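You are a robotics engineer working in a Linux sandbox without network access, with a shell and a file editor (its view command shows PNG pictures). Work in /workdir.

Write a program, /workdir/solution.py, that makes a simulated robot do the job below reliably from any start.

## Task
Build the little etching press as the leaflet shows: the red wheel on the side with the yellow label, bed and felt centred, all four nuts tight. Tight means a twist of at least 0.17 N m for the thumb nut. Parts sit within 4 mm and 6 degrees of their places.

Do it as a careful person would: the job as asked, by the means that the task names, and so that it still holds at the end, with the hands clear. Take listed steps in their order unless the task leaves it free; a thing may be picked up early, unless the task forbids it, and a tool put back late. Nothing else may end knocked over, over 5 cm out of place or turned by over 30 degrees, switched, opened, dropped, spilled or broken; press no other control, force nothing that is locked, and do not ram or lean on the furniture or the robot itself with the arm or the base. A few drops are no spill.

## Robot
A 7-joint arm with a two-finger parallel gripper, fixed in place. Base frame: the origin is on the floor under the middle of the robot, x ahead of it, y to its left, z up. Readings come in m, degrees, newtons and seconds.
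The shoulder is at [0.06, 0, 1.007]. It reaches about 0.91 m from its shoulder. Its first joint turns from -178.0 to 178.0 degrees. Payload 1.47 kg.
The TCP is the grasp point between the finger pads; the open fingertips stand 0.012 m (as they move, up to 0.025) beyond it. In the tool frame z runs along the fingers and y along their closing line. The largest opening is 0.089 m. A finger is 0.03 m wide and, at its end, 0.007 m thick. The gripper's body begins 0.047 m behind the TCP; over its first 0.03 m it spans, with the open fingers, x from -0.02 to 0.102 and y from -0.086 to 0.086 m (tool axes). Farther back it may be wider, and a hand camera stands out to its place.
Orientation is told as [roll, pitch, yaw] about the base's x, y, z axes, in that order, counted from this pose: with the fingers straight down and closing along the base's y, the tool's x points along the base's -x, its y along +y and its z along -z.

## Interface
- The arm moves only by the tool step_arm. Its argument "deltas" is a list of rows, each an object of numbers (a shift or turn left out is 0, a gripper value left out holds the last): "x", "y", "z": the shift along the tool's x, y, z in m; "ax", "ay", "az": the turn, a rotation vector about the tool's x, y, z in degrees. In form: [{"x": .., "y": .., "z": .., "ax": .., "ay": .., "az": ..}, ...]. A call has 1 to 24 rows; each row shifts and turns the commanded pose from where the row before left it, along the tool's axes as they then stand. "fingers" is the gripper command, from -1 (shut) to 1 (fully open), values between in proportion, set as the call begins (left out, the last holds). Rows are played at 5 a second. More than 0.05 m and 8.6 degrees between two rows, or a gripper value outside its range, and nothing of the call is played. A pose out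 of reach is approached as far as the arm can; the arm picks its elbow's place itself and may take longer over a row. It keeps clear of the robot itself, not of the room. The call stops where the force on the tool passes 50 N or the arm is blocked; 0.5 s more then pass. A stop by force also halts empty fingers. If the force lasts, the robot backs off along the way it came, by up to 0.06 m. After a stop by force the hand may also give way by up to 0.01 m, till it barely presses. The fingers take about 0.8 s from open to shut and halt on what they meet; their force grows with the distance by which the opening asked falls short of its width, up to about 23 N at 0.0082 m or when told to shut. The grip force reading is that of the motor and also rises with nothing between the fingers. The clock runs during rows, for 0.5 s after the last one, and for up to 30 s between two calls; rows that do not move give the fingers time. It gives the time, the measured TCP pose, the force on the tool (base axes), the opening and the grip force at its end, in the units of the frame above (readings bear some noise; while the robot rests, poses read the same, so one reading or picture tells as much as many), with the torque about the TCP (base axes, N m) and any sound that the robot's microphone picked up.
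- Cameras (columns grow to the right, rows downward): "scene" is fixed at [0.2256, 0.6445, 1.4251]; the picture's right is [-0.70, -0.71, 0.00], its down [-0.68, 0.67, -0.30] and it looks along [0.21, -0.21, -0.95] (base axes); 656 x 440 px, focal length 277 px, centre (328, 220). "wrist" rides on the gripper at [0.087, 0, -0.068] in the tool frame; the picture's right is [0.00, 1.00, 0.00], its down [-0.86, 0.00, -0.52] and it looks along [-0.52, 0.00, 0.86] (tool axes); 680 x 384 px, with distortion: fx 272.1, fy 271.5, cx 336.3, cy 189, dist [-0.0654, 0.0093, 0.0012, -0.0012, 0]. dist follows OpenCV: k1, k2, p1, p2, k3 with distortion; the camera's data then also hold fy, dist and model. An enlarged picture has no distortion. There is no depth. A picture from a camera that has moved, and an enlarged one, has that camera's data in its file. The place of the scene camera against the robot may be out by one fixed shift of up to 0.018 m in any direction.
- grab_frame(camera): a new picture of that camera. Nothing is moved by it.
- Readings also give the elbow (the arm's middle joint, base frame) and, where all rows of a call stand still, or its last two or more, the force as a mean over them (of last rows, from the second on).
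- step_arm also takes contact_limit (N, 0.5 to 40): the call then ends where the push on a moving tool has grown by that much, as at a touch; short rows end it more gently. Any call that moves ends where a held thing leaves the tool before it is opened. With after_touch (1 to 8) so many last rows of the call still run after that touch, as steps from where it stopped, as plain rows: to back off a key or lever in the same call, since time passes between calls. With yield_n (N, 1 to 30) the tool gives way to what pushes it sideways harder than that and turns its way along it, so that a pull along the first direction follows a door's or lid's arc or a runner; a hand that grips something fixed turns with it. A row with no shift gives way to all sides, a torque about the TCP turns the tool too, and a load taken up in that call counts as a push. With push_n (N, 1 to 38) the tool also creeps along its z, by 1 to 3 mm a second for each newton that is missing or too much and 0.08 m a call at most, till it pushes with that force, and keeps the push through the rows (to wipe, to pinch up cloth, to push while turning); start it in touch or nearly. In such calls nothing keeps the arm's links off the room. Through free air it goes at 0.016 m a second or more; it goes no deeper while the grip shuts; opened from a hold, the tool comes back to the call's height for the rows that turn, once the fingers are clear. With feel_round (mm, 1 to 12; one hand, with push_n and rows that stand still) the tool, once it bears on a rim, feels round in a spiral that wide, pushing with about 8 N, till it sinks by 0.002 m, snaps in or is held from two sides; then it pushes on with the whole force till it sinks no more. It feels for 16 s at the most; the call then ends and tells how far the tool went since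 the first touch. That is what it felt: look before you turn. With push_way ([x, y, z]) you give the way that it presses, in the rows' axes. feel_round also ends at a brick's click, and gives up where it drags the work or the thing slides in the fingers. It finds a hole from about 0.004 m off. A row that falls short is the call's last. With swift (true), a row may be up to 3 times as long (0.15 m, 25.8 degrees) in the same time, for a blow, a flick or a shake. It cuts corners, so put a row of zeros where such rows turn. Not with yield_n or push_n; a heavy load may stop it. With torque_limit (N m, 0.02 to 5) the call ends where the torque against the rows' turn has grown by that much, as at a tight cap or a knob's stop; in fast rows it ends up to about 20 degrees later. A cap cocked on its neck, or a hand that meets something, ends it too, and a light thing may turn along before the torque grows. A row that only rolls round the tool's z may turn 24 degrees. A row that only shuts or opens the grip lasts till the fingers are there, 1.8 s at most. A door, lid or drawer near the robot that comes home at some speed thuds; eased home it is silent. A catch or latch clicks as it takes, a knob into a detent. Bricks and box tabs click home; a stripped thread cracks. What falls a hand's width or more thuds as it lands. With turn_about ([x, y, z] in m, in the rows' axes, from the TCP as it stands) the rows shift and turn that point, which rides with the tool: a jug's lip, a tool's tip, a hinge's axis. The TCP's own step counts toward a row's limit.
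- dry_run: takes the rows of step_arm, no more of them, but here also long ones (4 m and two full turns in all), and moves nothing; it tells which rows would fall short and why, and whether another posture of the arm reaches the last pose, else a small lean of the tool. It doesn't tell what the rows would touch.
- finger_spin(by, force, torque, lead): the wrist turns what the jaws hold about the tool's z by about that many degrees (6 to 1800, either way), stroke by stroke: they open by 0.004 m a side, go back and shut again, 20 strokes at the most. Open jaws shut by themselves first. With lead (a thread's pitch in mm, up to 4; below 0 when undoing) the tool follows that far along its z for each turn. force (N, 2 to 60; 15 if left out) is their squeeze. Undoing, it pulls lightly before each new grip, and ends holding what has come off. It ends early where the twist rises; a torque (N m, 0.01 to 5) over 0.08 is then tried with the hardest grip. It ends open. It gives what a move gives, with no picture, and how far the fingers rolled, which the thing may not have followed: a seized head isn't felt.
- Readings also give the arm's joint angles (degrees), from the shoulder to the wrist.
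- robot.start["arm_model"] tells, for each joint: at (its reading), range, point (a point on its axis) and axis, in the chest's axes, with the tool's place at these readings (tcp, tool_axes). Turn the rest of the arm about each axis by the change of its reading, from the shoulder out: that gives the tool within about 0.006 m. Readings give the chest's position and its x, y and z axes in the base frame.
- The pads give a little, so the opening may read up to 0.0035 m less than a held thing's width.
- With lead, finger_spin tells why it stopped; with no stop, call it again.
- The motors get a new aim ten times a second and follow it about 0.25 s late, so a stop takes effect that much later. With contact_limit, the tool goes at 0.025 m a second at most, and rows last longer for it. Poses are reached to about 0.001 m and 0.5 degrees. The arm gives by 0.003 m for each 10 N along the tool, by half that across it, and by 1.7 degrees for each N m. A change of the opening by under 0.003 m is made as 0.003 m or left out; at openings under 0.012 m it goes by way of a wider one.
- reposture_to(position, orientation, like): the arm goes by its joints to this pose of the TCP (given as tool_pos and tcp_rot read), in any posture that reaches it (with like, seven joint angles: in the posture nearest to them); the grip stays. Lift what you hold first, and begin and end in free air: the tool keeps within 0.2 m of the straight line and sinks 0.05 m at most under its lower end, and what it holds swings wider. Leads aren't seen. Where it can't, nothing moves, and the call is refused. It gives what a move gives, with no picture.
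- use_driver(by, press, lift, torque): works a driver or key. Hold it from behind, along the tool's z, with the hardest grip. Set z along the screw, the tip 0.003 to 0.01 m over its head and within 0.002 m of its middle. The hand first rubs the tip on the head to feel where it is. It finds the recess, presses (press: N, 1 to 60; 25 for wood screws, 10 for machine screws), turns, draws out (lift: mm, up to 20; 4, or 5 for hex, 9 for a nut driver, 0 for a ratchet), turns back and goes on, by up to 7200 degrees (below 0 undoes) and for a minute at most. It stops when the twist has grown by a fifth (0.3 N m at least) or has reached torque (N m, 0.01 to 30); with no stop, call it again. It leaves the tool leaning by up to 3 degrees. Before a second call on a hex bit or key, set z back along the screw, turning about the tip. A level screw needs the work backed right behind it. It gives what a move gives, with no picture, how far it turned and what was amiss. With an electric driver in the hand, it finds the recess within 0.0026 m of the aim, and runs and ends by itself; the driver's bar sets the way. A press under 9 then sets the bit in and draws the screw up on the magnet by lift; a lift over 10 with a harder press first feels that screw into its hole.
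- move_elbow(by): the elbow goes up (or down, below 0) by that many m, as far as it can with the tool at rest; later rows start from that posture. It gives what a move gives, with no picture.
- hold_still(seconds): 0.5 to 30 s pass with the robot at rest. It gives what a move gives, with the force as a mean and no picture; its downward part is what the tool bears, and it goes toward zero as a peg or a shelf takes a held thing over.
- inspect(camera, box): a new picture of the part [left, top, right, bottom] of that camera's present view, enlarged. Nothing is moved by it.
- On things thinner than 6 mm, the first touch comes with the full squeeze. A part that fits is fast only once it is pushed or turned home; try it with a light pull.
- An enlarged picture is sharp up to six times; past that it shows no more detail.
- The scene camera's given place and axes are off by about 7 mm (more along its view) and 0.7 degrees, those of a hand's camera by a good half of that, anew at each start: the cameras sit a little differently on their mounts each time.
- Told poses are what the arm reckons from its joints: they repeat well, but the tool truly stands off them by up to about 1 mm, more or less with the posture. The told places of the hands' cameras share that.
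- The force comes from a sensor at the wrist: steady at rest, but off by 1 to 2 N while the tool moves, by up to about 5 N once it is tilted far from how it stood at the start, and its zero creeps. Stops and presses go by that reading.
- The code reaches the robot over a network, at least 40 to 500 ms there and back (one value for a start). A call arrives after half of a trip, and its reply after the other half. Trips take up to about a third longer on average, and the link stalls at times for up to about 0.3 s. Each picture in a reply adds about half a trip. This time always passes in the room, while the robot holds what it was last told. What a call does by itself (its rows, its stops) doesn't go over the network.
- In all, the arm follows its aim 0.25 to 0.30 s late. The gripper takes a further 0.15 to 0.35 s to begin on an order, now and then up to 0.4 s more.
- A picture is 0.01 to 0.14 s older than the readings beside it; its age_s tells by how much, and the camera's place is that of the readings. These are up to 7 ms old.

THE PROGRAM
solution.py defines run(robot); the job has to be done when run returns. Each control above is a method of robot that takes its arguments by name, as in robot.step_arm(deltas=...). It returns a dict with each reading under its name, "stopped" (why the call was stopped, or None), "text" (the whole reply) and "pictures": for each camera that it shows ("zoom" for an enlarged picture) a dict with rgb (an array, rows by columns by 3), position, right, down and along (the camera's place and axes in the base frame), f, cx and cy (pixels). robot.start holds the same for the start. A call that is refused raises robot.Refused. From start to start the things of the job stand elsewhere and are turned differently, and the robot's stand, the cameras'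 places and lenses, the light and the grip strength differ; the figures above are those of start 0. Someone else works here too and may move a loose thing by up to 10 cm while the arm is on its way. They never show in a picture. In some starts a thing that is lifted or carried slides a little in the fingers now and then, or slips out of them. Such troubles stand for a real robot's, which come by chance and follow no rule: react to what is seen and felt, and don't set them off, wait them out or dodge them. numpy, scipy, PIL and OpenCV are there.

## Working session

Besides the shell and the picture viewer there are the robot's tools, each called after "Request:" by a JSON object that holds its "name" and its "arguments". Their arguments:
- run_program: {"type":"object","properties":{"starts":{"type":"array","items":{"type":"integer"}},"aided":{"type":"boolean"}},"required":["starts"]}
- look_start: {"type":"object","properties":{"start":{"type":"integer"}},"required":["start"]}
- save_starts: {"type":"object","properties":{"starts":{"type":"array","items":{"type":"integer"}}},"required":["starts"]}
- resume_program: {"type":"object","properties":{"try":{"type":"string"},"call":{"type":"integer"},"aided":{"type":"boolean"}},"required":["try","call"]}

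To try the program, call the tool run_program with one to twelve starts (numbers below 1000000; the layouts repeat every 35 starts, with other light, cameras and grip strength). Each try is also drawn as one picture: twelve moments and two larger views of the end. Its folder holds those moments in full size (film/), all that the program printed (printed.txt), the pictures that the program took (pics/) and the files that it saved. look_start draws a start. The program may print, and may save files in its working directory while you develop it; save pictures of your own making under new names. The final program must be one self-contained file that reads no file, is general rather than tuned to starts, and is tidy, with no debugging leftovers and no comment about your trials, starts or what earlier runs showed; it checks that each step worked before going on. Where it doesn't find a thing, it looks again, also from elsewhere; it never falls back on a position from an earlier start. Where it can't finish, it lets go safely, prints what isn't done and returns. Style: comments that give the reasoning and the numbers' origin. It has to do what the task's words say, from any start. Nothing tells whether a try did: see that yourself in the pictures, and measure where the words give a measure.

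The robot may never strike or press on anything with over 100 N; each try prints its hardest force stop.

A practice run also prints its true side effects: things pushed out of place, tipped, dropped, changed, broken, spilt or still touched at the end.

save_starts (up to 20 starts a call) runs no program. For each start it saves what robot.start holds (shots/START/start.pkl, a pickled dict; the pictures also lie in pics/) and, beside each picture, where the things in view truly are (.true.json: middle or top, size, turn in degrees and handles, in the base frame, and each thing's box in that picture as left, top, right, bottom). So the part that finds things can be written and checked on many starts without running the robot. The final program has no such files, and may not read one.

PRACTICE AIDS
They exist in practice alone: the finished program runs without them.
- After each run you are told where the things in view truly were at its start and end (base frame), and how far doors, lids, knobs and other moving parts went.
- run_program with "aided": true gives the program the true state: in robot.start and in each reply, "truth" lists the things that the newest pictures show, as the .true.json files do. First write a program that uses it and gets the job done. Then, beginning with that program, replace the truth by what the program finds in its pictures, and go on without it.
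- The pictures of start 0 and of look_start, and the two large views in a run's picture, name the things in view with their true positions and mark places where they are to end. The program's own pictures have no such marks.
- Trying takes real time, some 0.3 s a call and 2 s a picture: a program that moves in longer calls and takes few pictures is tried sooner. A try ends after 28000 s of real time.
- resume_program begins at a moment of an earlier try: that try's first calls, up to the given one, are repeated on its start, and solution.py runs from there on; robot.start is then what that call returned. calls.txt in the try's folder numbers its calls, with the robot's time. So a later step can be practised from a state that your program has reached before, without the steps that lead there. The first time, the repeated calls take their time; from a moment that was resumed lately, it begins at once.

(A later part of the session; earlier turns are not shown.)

Request:
{"name": "run_program", "arguments": {"starts": [0,10,12], "aided": true}}

```text
start 0: the program ran to its end; ended at 2802 s after 1465 calls; force stops 0; side effects: none; picture: runs/011_start0/film.png
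truly, at the start (base frame, m): press frame middle [0.364, 0.51, 0.795], turned 133.0 degrees; drive roller middle [0.233, 0.589, 0.778], turned -45.0 degrees; press bed middle [0.217, 0.74, 0.76], turned -45.0 degrees; felt pad middle [0.131, 0.7, 0.758], turned -62.0 degrees; top roller middle [0.144, 0.613, 0.761], turned -31.0 degrees; brass bearing middle [0.46, 0.431, 0.748], turned -36.0 degrees; pressure block middle [0.486, 0.374, 0.756], turned -68.0 degrees; yoke bar middle [0.547, 0.41, 0.761], turned -45.0 degrees; brass bearing middle [0.519, 0.344, 0.756], turned -45.0 degrees; pressure block middle [0.628, 0.199, 0.748], turned -163.0 degrees; yoke bar middle [0.622, 0.335, 0.761], turned -45.0 degrees; thumb nut middle [0.434, 0.336, 0.755], turned -45.0 degrees; thumb nut middle [0.467, 0.278, 0.755], turned 97.0 degrees; thumb nut middle [0.514, 0.249, 0.755], turned -4.0 degrees; thumb nut middle [0.586, 0.224, 0.755], turned 79.0 degrees; roller board middle [0.189, 0.67, 0.756], turned -45.0 degrees
truly, at the end (base frame, m): press frame middle [0.363, 0.509, 0.795], turned 133.0 degrees; drive roller middle [0.234, 0.589, 0.778], turned -45.0 degrees; press bed middle [0.217, 0.74, 0.76], turned -45.0 degrees; felt pad middle [0.131, 0.7, 0.758], turned -62.0 degrees; top roller middle [0.144, 0.613, 0.761], turned -31.0 degrees; brass bearing middle [0.337, 0.483, 0.77], turned 134.0 degrees; yoke bar middle [0.547, 0.41, 0.761], turned -45.0 degrees; brass bearing middle [0.346, 0.396, 0.748], turned 21.0 degrees; yoke bar middle [0.622, 0.335, 0.761], turned -45.0 degrees; press leaflet middle [0.525, 0.652, 0.873], turned -45.0 degrees; roller board middle [0.189, 0.669, 0.756], turned -45.0 degrees; fittings board middle [0.535, 0.323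, 0.748], turned -45.0 degrees
Looking again: a move was stopped (stopped in row 5: the held thing left the tool; the commanded pose is now the measured one).
Looking again: a move was stopped (stopped in row 4: the held thing left the tool; the commanded pose is now the measured one).
Looking again: the bearing would not go in.
Looking again: the bearing would not go in.
Looking again: the bearing would not go in.
Looking again: the bearing would not go in.
Looking again: the bearing would not go in.
Looking again: the bearing would not go in.
Looking again: the bearing would not go in.
Looking again: the bearing would not go in.
Looking again: the bearing slipped from the jaws.
Looking again: no way was found to take the bearing.
Looking again: no way was found to take the bearing.
Looking again: no way was found to take the bearing.
Looking again: no way was found to take the bearing.
Looking again: no way was found to take the bearing.
Looking again: no way was found to take the bearing.
Looking again: the bearing would not go in.
Looking again: a move was stopped (stopped in row 22: the held thing left the tool; the commanded pose is now the measured one).
Not done: bearing, bearing, drive roller, bed, felt, top roller, pressure block, pressure block, yoke bar, yoke bar, thumb nut, thumb nut, thumb nut, thumb nut

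start 10: the program ran to its end; ended at 3919 s after 2117 calls; force stops 0; side effects: none; picture: runs/011_start10/film.png
truly, at the start (base frame, m): press frame middle [0.508, 0.19, 0.795], turned -93.0 degrees; drive roller middle [0.431, 0.348, 0.778], turned -87.0 degrees; press bed middle [0.52, 0.471, 0.76], turned -87.0 degrees; felt pad middle [0.414, 0.495, 0.758], turned -87.0 degrees; top roller middle [0.419, 0.403, 0.77], turned -87.0 degrees; brass bearing middle [0.433, -0.043, 0.756], turned 173.0 degrees; pressure block middle [0.574, -0.045, 0.748], turned -70.0 degrees; yoke bar middle [0.527, 0.003, 0.761], turned -90.0 degrees; brass bearing middle [0.485, -0.101, 0.756], turned -159.0 degrees; pressure block middle [0.512, -0.213, 0.748], turned 27.0 degrees; yoke bar middle [0.527, -0.103, 0.761], turned -90.0 degrees; thumb nut middle [0.373, 0.067, 0.751], turned -35.0 degrees; thumb nut middle [0.395, -0.023, 0.755], turned -90.0 degrees; thumb nut middle [0.395, -0.077, 0.755], turned -90.0 degrees; thumb nut middle [0.428, -0.222, 0.747], turned 45.0 degrees; roller board middle [0.452, 0.437, 0.756], turned -87.0 degrees
truly, at the end (base frame, m): press bed middle [0.52, 0.471, 0.76], turned -87.0 degrees; brass bearing middle [0.456, 0.029, 0.756], turned -120.0 degrees; pressure block middle [0.574, -0.045, 0.748], turned -70.0 degrees; brass bearing middle [0.458, -0.13, 0.756], turned -150.0 degrees; pressure block middle [0.512, -0.213, 0.748], turned 27.0 degrees; yoke bar middle [0.527, -0.103, 0.761], turned -90.0 degrees; thumb nut middle [0.373, 0.067, 0.751], turned -33.0 degrees; thumb nut middle [0.395, -0.023, 0.755], turned -90.0 degrees; thumb nut middle [0.395, -0.077, 0.755], turned -90.0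 degrees; thumb nut middle [0.428, -0.222, 0.747], turned 45.0 degrees; fittings board middle [0.457, -0.05, 0.748], turned -90.0 degrees; press leaflet middle [0.682, 0.19, 0.873], turned -90.0 degrees
Looking again: the bearing would not go in.
Looking again: the bearing would not go in.
Looking again: the bearing would not go in.
Looking again: the bearing would not go in.
Looking again: the bearing would not go in.
Looking again: the bearing would not go in.
Looking again: the bearing would not go in.
Looking again: the bearing would not go in.
Looking again: the bearing would not go in.
Looking again: the bearing would not go in.
Looking again: the bearing would not go in.
Looking again: the bearing would not go in.
Looking again: the bearing would not go in.
Looking again: the bearing would not go in.
Looking again: the bearing would not go in.
Looking again: the bearing would not go in.
Looking again: the bearing would not go in.
Looking again: the bearing would not go in.
Not done: bearing, bearing, drive roller, bed, felt, top roller, pressure block, pressure block, yoke bar, yoke bar, thumb nut, thumb nut, thumb nut, thumb nut

start 12: the program ran to its end; ended at 4574 s after 2216 calls; force stops 0; side effects: none; picture: runs/011_start12/film.png
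truly, at the start (base frame, m): press frame middle [0.296, 0.428, 0.795], turned -4.0 degrees; drive roller middle [0.158, 0.512, 0.778], turned -43.0 degrees; press bed middle [0.139, 0.663, 0.76], turned -43.0 degrees; felt pad middle [0.045, 0.608, 0.758], turned -43.0 degrees; top roller middle [0.112, 0.545, 0.77], turned -43.0 degrees; brass bearing middle [0.421, 0.319, 0.756], turned -73.0 degrees; pressure block middle [0.485, 0.236, 0.756], turned -45.0 degrees; yoke bar middle [0.477, 0.339, 0.761], turned -45.0 degrees; brass bearing middle [0.448, 0.273, 0.756], turned -45.0 degrees; pressure block middle [0.639, 0.224, 0.748], turned 153.0 degrees; yoke bar middle [0.552, 0.264, 0.761], turned -45.0 degrees; thumb nut middle [0.364, 0.266, 0.755], turned -45.0 degrees; thumb nut middle [0.393, 0.213, 0.755], turned -52.0 degrees; thumb nut middle [0.44, 0.189, 0.755], turned -45.0 degrees; thumb nut middle [0.538, 0.119, 0.747], turned 123.0 degrees; fittings board middle [0.465, 0.252, 0.748], turned -45.0 degrees
truly, at the end (base frame, m): press frame middle [0.296, 0.428, 0.795], turned -4.0 degrees; drive roller middle [0.158, 0.512, 0.778], turned -43.0 degrees; press bed middle [0.139, 0.663, 0.76], turned -43.0 degrees; felt pad middle [0.045, 0.608, 0.758], turned -43.0 degrees; top roller middle [0.112, 0.545, 0.77], turned -43.0 degrees; brass bearing middle [0.501, 0.175, 0.756], turned 180.0 degrees; pressure block middle [0.485, 0.236, 0.756], turned -45.0 degrees; yoke bar middle [0.477, 0.339, 0.761], turned -45.0 degrees; brass bearing middle [0.433, 0.285, 0.756], turned -150.0 degrees; pressure block middle [0.639, 0.224, 0.748], turned 153.0 degrees; yoke bar middle [0.552, 0.264, 0.761], turned -45.0 degrees; thumb nut middle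 [0.363, 0.266, 0.755], turned -45.0 degrees; thumb nut middle [0.393, 0.213, 0.755], turned -52.0 degrees; thumb nut middle [0.44, 0.189, 0.755], turned -45.0 degrees; thumb nut middle [0.538, 0.119, 0.747], turned 123.0 degrees; fittings board middle [0.465, 0.252, 0.748], turned -45.0 degrees
Looking again: the bearing would not go in.
Looking again: the bearing would not go in.
Looking again: the bearing would not go in.
Looking again: the bearing would not go in.
Looking again: the bearing would not go in.
Looking again: the bearing would not go in.
Looking again: the bearing would not go in.
Looking again: the bearing would not go in.
Looking again: the bearing would not go in.
Looking again: the bearing would not go in.
Looking again: the bearing would not go in.
Looking again: the bearing would not go in.
Looking again: the bearing would not go in.
Looking again: the bearing would not go in.
Looking again: the bearing would not go in.
Looking again: the bearing would not go in.
Looking again: the bearing would not go in.
Looking again: the bearing would not go in.
Not done: bearing, bearing, drive roller, bed, felt, top roller, pressure block, pressure block, yoke bar, yoke bar, thumb nut, thumb nut, thumb nut, thumb nut
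```

```bash
cd /workdir; head -75 runs/011_start12/log.txt | cut -c1-220; tail -1 runs/011_start12/log.txt; grep -E 'frame (True|False)|survey|missing' runs/011_start0/log.txt | head -22 | cut -c1-200
```

```text
    40 frame True [291.53 425.02 736.82] (array([295.  , 427.93, 740.45]), -3.627824584159013, np.float64(0.568589832895315)) mount [ 0.82 -2.26 -5.43] [-0.16  0.    0.46] [4.77 0.27 0.46]
    67     survey frame 0.57 [295. 428. 797.] up [0. 0. 1.]
    67     survey leaflet 0.56 [410. 601. 873.] up [-0. -0.  1.]
    67     survey roller board 0.44 [112. 591. 756.] up [-0. -0.  1.]
    67     survey fittings board 0.50 [464. 253. 749.] up [-0. -0.  1.]
    67     survey drive roller 0.46 [156. 512. 778.] up [-0. -0.  1.]
    67     survey bed 0.48 [137. 663. 761.] up [-0.04 -0.04  1.  ]
    67     survey felt 0.66 [ 43. 607. 758.] up [-0. -0. -1.]
    67     survey top roller 0.44 [110. 544. 770.] up [-0. -0.  1.]
    67     survey yoke bar 0.65 [550. 264. 761.] up [-0.  0. -1.]
    67     survey yoke bar 0.62 [475. 339. 761.] up [ 0. -0.  1.]
    67     survey pressure block 0.75 [484. 236. 756.] up [0. 0. 1.]
    67     survey pressure block 0.70 [638. 224. 747.] up [-0.  0.  1.]
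    67     survey thumb nut 0.62 [392. 213. 756.] up [0. 0. 1.]
    67     survey bearing 0.61 [447. 273. 756.] up [ 0. -0.  1.]
    67     survey thumb nut 0.58 [362. 266. 756.] up [-0.  0.  1.]
    67     survey bearing 0.57 [419. 319. 756.] up [0. 0. 1.]
    67     survey thumb nut 0.53 [438. 189. 756.] up [0. 0. 1.]
    67     survey thumb nut 0.50 [536. 119. 748.] up [ 0. -0.  1.]
    67     missing [] pic 2
    67 == seat 0 bearing 1 cpu 105
   112   examine bearing 0.77 moved [1.  0.5 0.1] F[ 131.9 -100.5    7.5] up[-0. -0.  1.] yaw 110.9 err [-0.8  0.3 -0.1] true tilt 0 yaw -73.0 frame [0. 0. 0.] 0.00 pic 3
   112   plan bearing 2 c1.9 w17 tip[0.  0.  6.8] lean 0 0 lift 0
   134   grip 17.2 off [-0.04  0.35 -0.56] F [-0.3  0.6  0.7] j [ 72.9  22.9 -31.4 125.4  20.3  36.5  99.5]
   151   in hand [-0.01 -0.05  0.28] [-0.19  0.11 -0.04] 0.72 err [-1.1  0.2 -0.3] true tilt 0 yaw 176.0 goal [0.4  0.19 0.  ] pic 4
   165      play 1.5 stopped in row 24: the force on the tool changed by as much  F [-0.1 -0.4  1. ] M [0.   0.   0.01] F[ 0.9 37.  29.4] up[-0.  0.  1.] yaw 0.2
   167      play None  F [-0.4 -0.2  2.8] M [ 0.03 -0.06  0.05] F[ 1.  37.2 29.4] up[-0. -0.  1.] yaw 0.2
   168      play None  F [-0.4 -0.6  3.1] M [0.04 0.01 0.03] F[ 1.  37.2 29.4] up[-0. -0.  1.] yaw 0.2
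   170      play None  F [0.4 0.3 4.2] M [-0.01  0.02  0.06] F[ 1.  37.3 29.4] up[-0. -0.  1.] yaw 0.2
   172      play None  F [ 0.  -0.5  6. ] M [0.01 0.07 0.04] F[ 1.  37.4 29.4] up[-0. -0.  1.] yaw 0.2
   173      play None  F [-1.3 -0.6  7.5] M [-0.04 -0.1  -0.08] F[ 1.  37.5 29.4] up[-0. -0.  1.] yaw 0.6
   175      play None  F [-1.6 -2.   9. ] M [ 0.18 -0.09 -0.02] F[ 0.9 37.4 29.4] up[ 0. -0.  1.] yaw 0.6
   176      play None  F [0.6 2.1 4.8] M [-0.08 -0.05 -0.04] F[ 0.9 37.3 29.4] up[ 0. -0.  1.] yaw 0.6
   176   lowered, left 7.9
   183   in hand [-0.32 -0.04  0.31] [-0.1  -0.29 -0.03] 0.76 err [-0.3  0.5 -0.3] true tilt 0 yaw 176.0 goal [0.56 0.23 0.  ] pic 5
   190      play 1.5 stopped in row 12: the force on the tool changed by as much  F [ 2.3 -0.5 -0.6] M [-0.02 -0.1   0.02] F[ 1.3 36.5 83. ] up[-0.    0.01  1.  ] yaw -0.4
   192      play None  F [2.9 0.1 0.1] M [ 0.02 -0.13  0.01] F[ 1.3 36.6 83.1] up[-0.  0.  1.] yaw -0.5
   194      play None  F [0.9 0.  0.2] M [ 0.   -0.05  0.02] F[ 1.2 36.5 81.8] up[-0.  0.  1.] yaw -0.4
   195      play None  F [0.2 0.2 0.4] M [ 0.   -0.04  0.01] F[ 1.3 36.4 80.7] up[0. 0. 1.] yaw -0.4
   204      play 1.5 stopped in row 14: the force on the tool changed by as much  F [0.  0.2 0.9] M [0.01 0.   0.01] F[ 1.5 36.5 28.9] up[0. 0. 1.] yaw -0.4
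   206      play None  F [-0.5 -0.4  3.1] M [0.02 0.   0.01] F[ 1.5 36.6 28.9] up[0. 0. 1.] yaw -0.4
   207      play None  F [-0.4 -0.4  3.1] M [0.02 0.   0.01] F[ 1.5 36.6 28.9] up[0. 0. 1.] yaw -0.4
   209      play None  F [0.6 0.5 4. ] M [-0.02  0.06  0.03] F[ 1.5 36.6 28.9] up[0. 0. 1.] yaw -0.4
   211      play None  F [-1.4 -1.7  6.5] M [ 0.09  0.04 -0.01] F[ 1.3 37.1 28.8] up[ 0. -0.  1.] yaw -0.0
   212      play None  F [-0.8 -0.4  6.8] M [ 0.03 -0.01  0.01] F[ 1.3 37.2 28.8] up[ 0. -0.  1.] yaw -0.0
   214      play None  F [-1.7  1.1  7.4] M [-0.16  0.02  0.03] F[ 1.3 37.2 28.8] up[ 0. -0.  1.] yaw -0.0
   215      play None  F [-1.  -1.7  8.7] M [0.09 0.09 0.03] F[ 1.4 37.2 28.8] up[ 0. -0.  1.] yaw -0.0
   217      play None  F [1.1 1.  5.2] M [-0.04  0.12  0.  ] F[ 1.3 36.8 28.8] up[ 0. -0.  1.] yaw -0.0
   217   lowered, left 7.3
   223   in hand [-0.28 -0.02  0.21] [-0.05 -0.16 -0.02] 0.76 err [ 0.2  1.  -1.5] true tilt 1 yaw 176.0 goal [0.47 0.44 0.  ] pic 6
   238      play 1.5 stopped in row 24: the force on the tool changed by as much  F [-0.2 -0.4  1.1] M [-0.01 -0.03  0.01] F[ 1.6 36.6 28.7] up[-0. -0.  1.] yaw 0.1
   240      play None  F [-0.4  0.   3.1] M [ 0.   -0.01  0.03] F[ 1.6 37.  28.7] up[-0. -0.  1.] yaw 0.1
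   241      play None  F [-0.4  0.1  3.3] M [-0.03  0.    0.02] F[ 1.6 36.8 28.7] up[-0. -0.  1.] yaw 0.1
   243      play None  F [-1.  -1.3  5.1] M [0.05 0.02 0.04] F[ 1.6 37.1 28.7] up[-0.   -0.01  1.  ] yaw 0.1
   244      play None  F [-0.3 -0.4  6.1] M [-0.1  -0.1   0.04] F[ 1.5 37.  28.7] up[-0. -0.  1.] yaw 0.1
   246      play None  F [-0.6 -0.4  7.4] M [-0.06 -0.12  0.03] F[ 1.5 37.3 28.7] up[-0.   -0.01  1.  ] yaw 0.1
   248      play None  F [-2.2 -4.  11.2] M [ 0.1  -0.09  0.03] F[ 1.5 37.3 28.7] up[-0.   -0.01  1.  ] yaw 0.1
   249      play None  F [0.4 2.4 3.4] M [-0.08 -0.1  -0.05] F[ 1.5 36.5 28.6] up[-0. -0.  1.] yaw 0.1
   249   lowered, left 7.2
   256   in hand [-0.12 -0.01  0.12] [ 0.04  0.   -0.01] 0.77 err [-0.1  0.7 -1.5] true tilt 1 yaw 176.0 goal [0.5  0.69 0.  ] pic 7
   262      play 1.5 stopped in row 9: the force on the tool changed by as much a F [2.4 0.2 0.8] M [-0.04 -0.06 -0.01] F[ 0.8 37.1 89. ] up[-0. -0.  1.] yaw 0.1
   263      play None  F [ 2.3 -1.1  2.3] M [-0.06 -0.05 -0.03] F[ 0.8 37.4 89. ] up[-0. -0.  1.] yaw 0.1
   265      play None  F [ 2.  -0.6  3.1] M [-0.06 -0.03 -0.03] F[ 1.3 37.4 88. ] up[-0. -0.  1.] yaw 0.1
   266      play None  F [2.7 0.5 1. ] M [-0.05 -0.12 -0.01] F[ 1.6 36.5 85.7] up[-0. -0.  1.] yaw 0.1
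   268      play None  F [ 2.7 -0.1  1.1] M [-0.05 -0.1  -0.01] F[ 1.7 36.7 85.3] up[-0. -0.  1.] yaw 0.1
   270      play None  F [-0.1  0.3  0.3] M [-0.04 -0.01  0.  ] F[ 2.3 37.3 83.9] up[-0. -0.  1.] yaw 0.1
   279      play 1.5 stopped in row 16: the force on the tool changed by as much  F [-0.1 -0.5  1. ] M [0.01 0.   0.03] F[ 1.9 37.2 28.6] up[-0. -0.  1.] yaw 0.2
   281      play None  F [-0.4 -0.4  3.1] M [0.   0.03 0.02] F[ 1.9 37.2 28.6] up[-0. -0.  1.] yaw 0.2
   282      play None  F [-0.5 -0.4  3.2] M [0.   0.02 0.02] F[ 1.9 37.2 28.6] up[-0. -0.  1.] yaw 0.2
   284      play None  F [-0.9 -1.5  5.2] M [0.05 0.04 0.03] F[ 1.9 37.4 28.6] up[-0.   -0.01  1.  ] yaw 0.2
   285      play None  F [-0.1 -0.9  5.9] M [0.04 0.08 0.04] F[ 1.9 37.4 28.6] up[-0.   -0.01  1.  ] yaw 0.2
   287      play None  F [ 0.2 -0.3  6.7] M [-0.05  0.11  0.  ] F[ 1.8 37.5 28.6] up[-0.   -0.01  1.  ] yaw 0.1
   288      play None  F [-0.3 -1.7  9.2] M [-0.1   0.25 -0.02] F[ 1.9 37.4 28.6] up[-0.   -0.01  1.  ] yaw 0.1
   290      play None  F [-0.6 -0.1  5.7] M [ 0.    0.09 -0.02] F[ 1.9 37.3 28.6] up[-0.   -0.01  1.  ] yaw 0.1
   290   lowered, left 7.1
  4574 END cpu 265
    32 frame True [363.88 505.59 742.91] (array([365.38, 509.83, 740.42]), 133.17976622917666, np.float64(0.5914387425608459)) mount [ 0.93 -1.87 -2.92] [ 0.1  -0.17 -0.34] [4.96 0.29 0.38]
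    54     survey frame 0.59 [365. 510. 797.] up [0. 0. 1.]
    54     survey leaflet 0.63 [515. 637. 872.] up [-0. -0.  1.]
    54     survey roller board 0.40 [190. 668. 756.] up [-0. -0.  1.]
    54     survey fittings board 0.50 [539. 323. 749.] up [-0. -0.  1.]
    54     survey drive roller 0.49 [234. 588. 777.] up [-0.06  0.04  1.  ]
    54     survey bed 0.49 [218. 740. 757.] up [-0.04 -0.05 -1.  ]
    54     survey felt 0.65 [133. 699. 757.] up [ 0. -0. -1.]
    54     survey top roller 0.47 [145. 612. 760.] up [0. 0. 1.]
    54     survey yoke bar 0.62 [624. 334. 762.] up [-0.  0. -1.]
    54     survey yoke bar 0.54 [549. 409. 762.] up [-0.  0. -1.]
    54     survey pressure block 0.58 [487. 373. 756.] up [0. 0. 1.]
    54     survey pressure block 0.47 [630. 198. 748.] up [-0. -0.  1.]
    54     survey bearing 0.61 [461. 430. 748.] up [0. 0. 1.]
    54     survey bearing 0.60 [521. 343. 756.] up [ 0. -0.  1.]
    54     survey thumb nut 0.53 [515. 249. 756.] up [-0.  0.  1.]
    54     survey thumb nut 0.50 [587. 223. 756.] up [0. 0. 1.]
    54     survey thumb nut 0.50 [436. 336. 755.] up [-0.  0.  1.]
    54     survey thumb nut 0.49 [469. 277. 756.] up [0. 0. 1.]
    54     missing [] pic 2
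   137     missing [] pic 6
   195     missing [] pic 10
```

```bash
cd /workdir && for s in 0 10 12; do ls -l --time-style=full-iso runs/011_start$s/{solution.py,log.txt,o001*,o002*,o010*,film.png} | awk '{print $7,$9}'; ls runs/011_start$s/pics | wc -l; done; du -sh runs; df -h . | tail -1; grep -v '     play' runs/011_start0/log.txt | sed -n 20,75p | cut -c1-200; head -30 runs/011_start12/calls.txt | cut -c1-120
```

```text
00:00:00.000000000 runs/011_start0/film.png
19:59:18.019661575 runs/011_start0/log.txt
19:22:03.785932692 runs/011_start0/o001_frame.jpg
19:24:50.135574355 runs/011_start0/o002_survey.jpg
19:26:04.523577493 runs/011_start0/o010_update.jpg
19:21:38.396519043 runs/011_start0/solution.py
970
00:00:00.000000000 runs/011_start10/film.png
20:11:44.315693053 runs/011_start10/log.txt
19:22:00.222920324 runs/011_start10/o001_frame.jpg
19:24:59.107574734 runs/011_start10/o002_survey.jpg
19:27:25.383580903 runs/011_start10/o010_update.jpg
19:21:34.430163016 runs/011_start10/solution.py
1002
00:00:00.000000000 runs/011_start12/film.png
20:15:23.279702288 runs/011_start12/log.txt
19:22:06.046465389 runs/011_start12/o001_frame.jpg
19:24:55.931574600 runs/011_start12/o002_survey.jpg
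19:27:40.187581528 runs/011_start12/o010_update.jpg
19:21:38.329368924 runs/011_start12/solution.py
1002
1.1G	runs
/dev/vda        252G  2.6G   79G   4% /
    54     missing [] pic 2
    54 == seat 0 bearing 1 cpu 105
    97   examine bearing 0.75 moved [-0.6  0.6 -0.2] F[-122.7  -15.5   -0.8] up[0. 0. 1.] yaw 10.7 err [ 0.6 -0.1 -0.4] true tilt 0 yaw -36.0 frame [0. 0. 0.] -0.00 pic 3
    97   plan bearing 2 c2.1 w17 tip[0.  0.  6.8] lean 0 0 lift 0
   118   grip 16.8 off [ 0.08 -0.51 -1.11] F [-0.2  0.3  0. ] j [ 63.4  38.7 -19.1  98.1  16.8  46.1  72.4]
   122 MISHAP in go : a move was stopped (stopped in row 5: the held thing left the tool; the commanded pose is now the measured one)
   122 MISHAP in check_load : the bearing slipped from the jaws
   137     update frame 0.59 [365. 510. 797.] up [0. 0. 1.]
   137     update leaflet 0.63 [515. 637. 872.] up [-0. -0.  1.]
   137     update roller board 0.40 [190. 668. 756.] up [-0. -0.  1.]
   137     update fittings board 0.50 [539. 323. 749.] up [-0. -0.  1.]
   137     update drive roller 0.49 [234. 588. 777.] up [-0.06  0.04  1.  ]
   137     update bed 0.49 [218. 740. 757.] up [-0.04 -0.05 -1.  ]
   137     update felt 0.65 [133. 699. 757.] up [ 0. -0. -1.]
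   137     update top roller 0.47 [145. 612. 760.] up [0. 0. 1.]
   137     update yoke bar 0.62 [624. 334. 762.] up [-0.  0. -1.]
   137     update yoke bar 0.54 [549. 409. 762.] up [-0.  0. -1.]
   137     update pressure block 0.58 [487. 373. 756.] up [0. 0. 1.]
   137     update pressure block 0.47 [630. 198. 748.] up [-0. -0.  1.]
   137     update bearing 0.60 [521. 343. 756.] up [ 0. -0.  1.]
   137     update thumb nut 0.53 [515. 249. 756.] up [-0.  0.  1.]
   137     update thumb nut 0.50 [587. 223. 756.] up [0. 0. 1.]
   137     update thumb nut 0.50 [436. 336. 755.] up [-0.  0.  1.]
   137     update thumb nut 0.49 [469. 277. 756.] up [0. 0. 1.]
   137     update bearing 0.62 [450. 416. 749.] up [-0.58 -0.82 -0.  ]
   137     missing [] pic 6
   137 == seat 0 bearing 2 cpu 115
   157   examine bearing 0.74 moved [-0.2 -0.  -0.5] F[-125.2   -5.2    7.6] up[-0.2   0.98 -0.  ] yaw -168.6 err [ 0.7 -0.4 -0. ] true tilt 90 yaw -35.0 frame [0. 0. 0.] -0.00 pic 7
   157   plan bearing 2 None
   157   clear away bearing
   157   plan bearing 60 c7.2 w24 tip[0.  8.1 4. ] lean 30 37 lift 0
   175   grip 24.0 off [-0.14  0.02 -0.45] F [-0.2  0.2 -0.5] j [ 36.   27.4  17.  128.7  44.7  -7.1 -51.3]
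   178 MISHAP in go : a move was stopped (stopped in row 4: the held thing left the tool; the commanded pose is now the measured one)
   178 MISHAP in check_load : the bearing slipped from the jaws
   195     update frame 0.59 [365. 510. 796.] up [0. 0. 1.]
   195     update leaflet 0.63 [515. 637. 872.] up [-0. -0.  1.]
   195     update roller board 0.40 [190. 668. 756.] up [-0. -0.  1.]
   195     update fittings board 0.50 [539. 323. 749.] up [-0. -0.  1.]
   195     update drive roller 0.49 [234. 588. 777.] up [-0.06  0.04  1.  ]
   195     update bed 0.49 [218. 740. 757.] up [-0.04 -0.05 -1.  ]
   195     update felt 0.65 [133. 699. 757.] up [ 0. -0. -1.]
   195     update top roller 0.47 [145. 612. 760.] up [0. 0. 1.]
   195     update yoke bar 0.62 [624. 334. 762.] up [-0.  0. -1.]
   195     update yoke bar 0.54 [549. 409. 762.] up [-0.  0. -1.]
   195     update pressure block 0.58 [487. 373. 756.] up [0. 0. 1.]
   195     update pressure block 0.47 [630. 198. 748.] up [-0. -0.  1.]
   195     update bearing 0.60 [521. 343. 756.] up [ 0. -0.  1.]
   195     update thumb nut 0.53 [515. 249. 756.] up [-0.  0.  1.]
   195     update thumb nut 0.50 [587. 223. 756.] up [0. 0. 1.]
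   195     update thumb nut 0.50 [436. 336. 755.] up [-0.  0.  1.]
   195     update thumb nut 0.49 [469. 277. 756.] up [0. 0. 1.]
   195     update bearing 0.68 [439. 421. 748.] up [ 0. -0.  1.]
   195     missing [] pic 10
   195 == seat 0 bearing 3 cpu 125
   215   examine bearing 0.71 moved [-0.2 -0.1 -0.7] F[-115.8    6.6   -1.1] up[0. 0. 1.] yaw -8.1 err [ 1.  -0.1 -0.7] true tilt 0 yaw -56.0 frame [0. 0. 0.] -0.00 pic 11
   215   plan bearing 2 c2.1 w17 tip[0.  0.  6.8] lean 0 0 lift 0
1 5.5 s step_arm
2 9.7 s step_arm
3 9.9 s inspect
4 10.3 s inspect
5 13.4 s step_arm
6 13.7 s inspect
7 14.1 s inspect
8 22.8 s step_arm
9 24.2 s step_arm
10 24.4 s inspect
11 24.8 s inspect
12 25.2 s inspect
13 30.9 s step_arm
14 31.9 s step_arm
15 32.2 s inspect
16 32.5 s inspect
17 32.9 s inspect
18 38.6 s step_arm
19 39.6 s step_arm
20 39.9 s inspect
21 40.2 s inspect
22 40.6 s inspect
23 50.0 s step_arm
24 50.3 s inspect
25 50.7 s inspect
26 51.1 s inspect
27 51.5 s inspect
28 51.9 s inspect
29 52.3 s inspect
30 55.9 s step_arm
```

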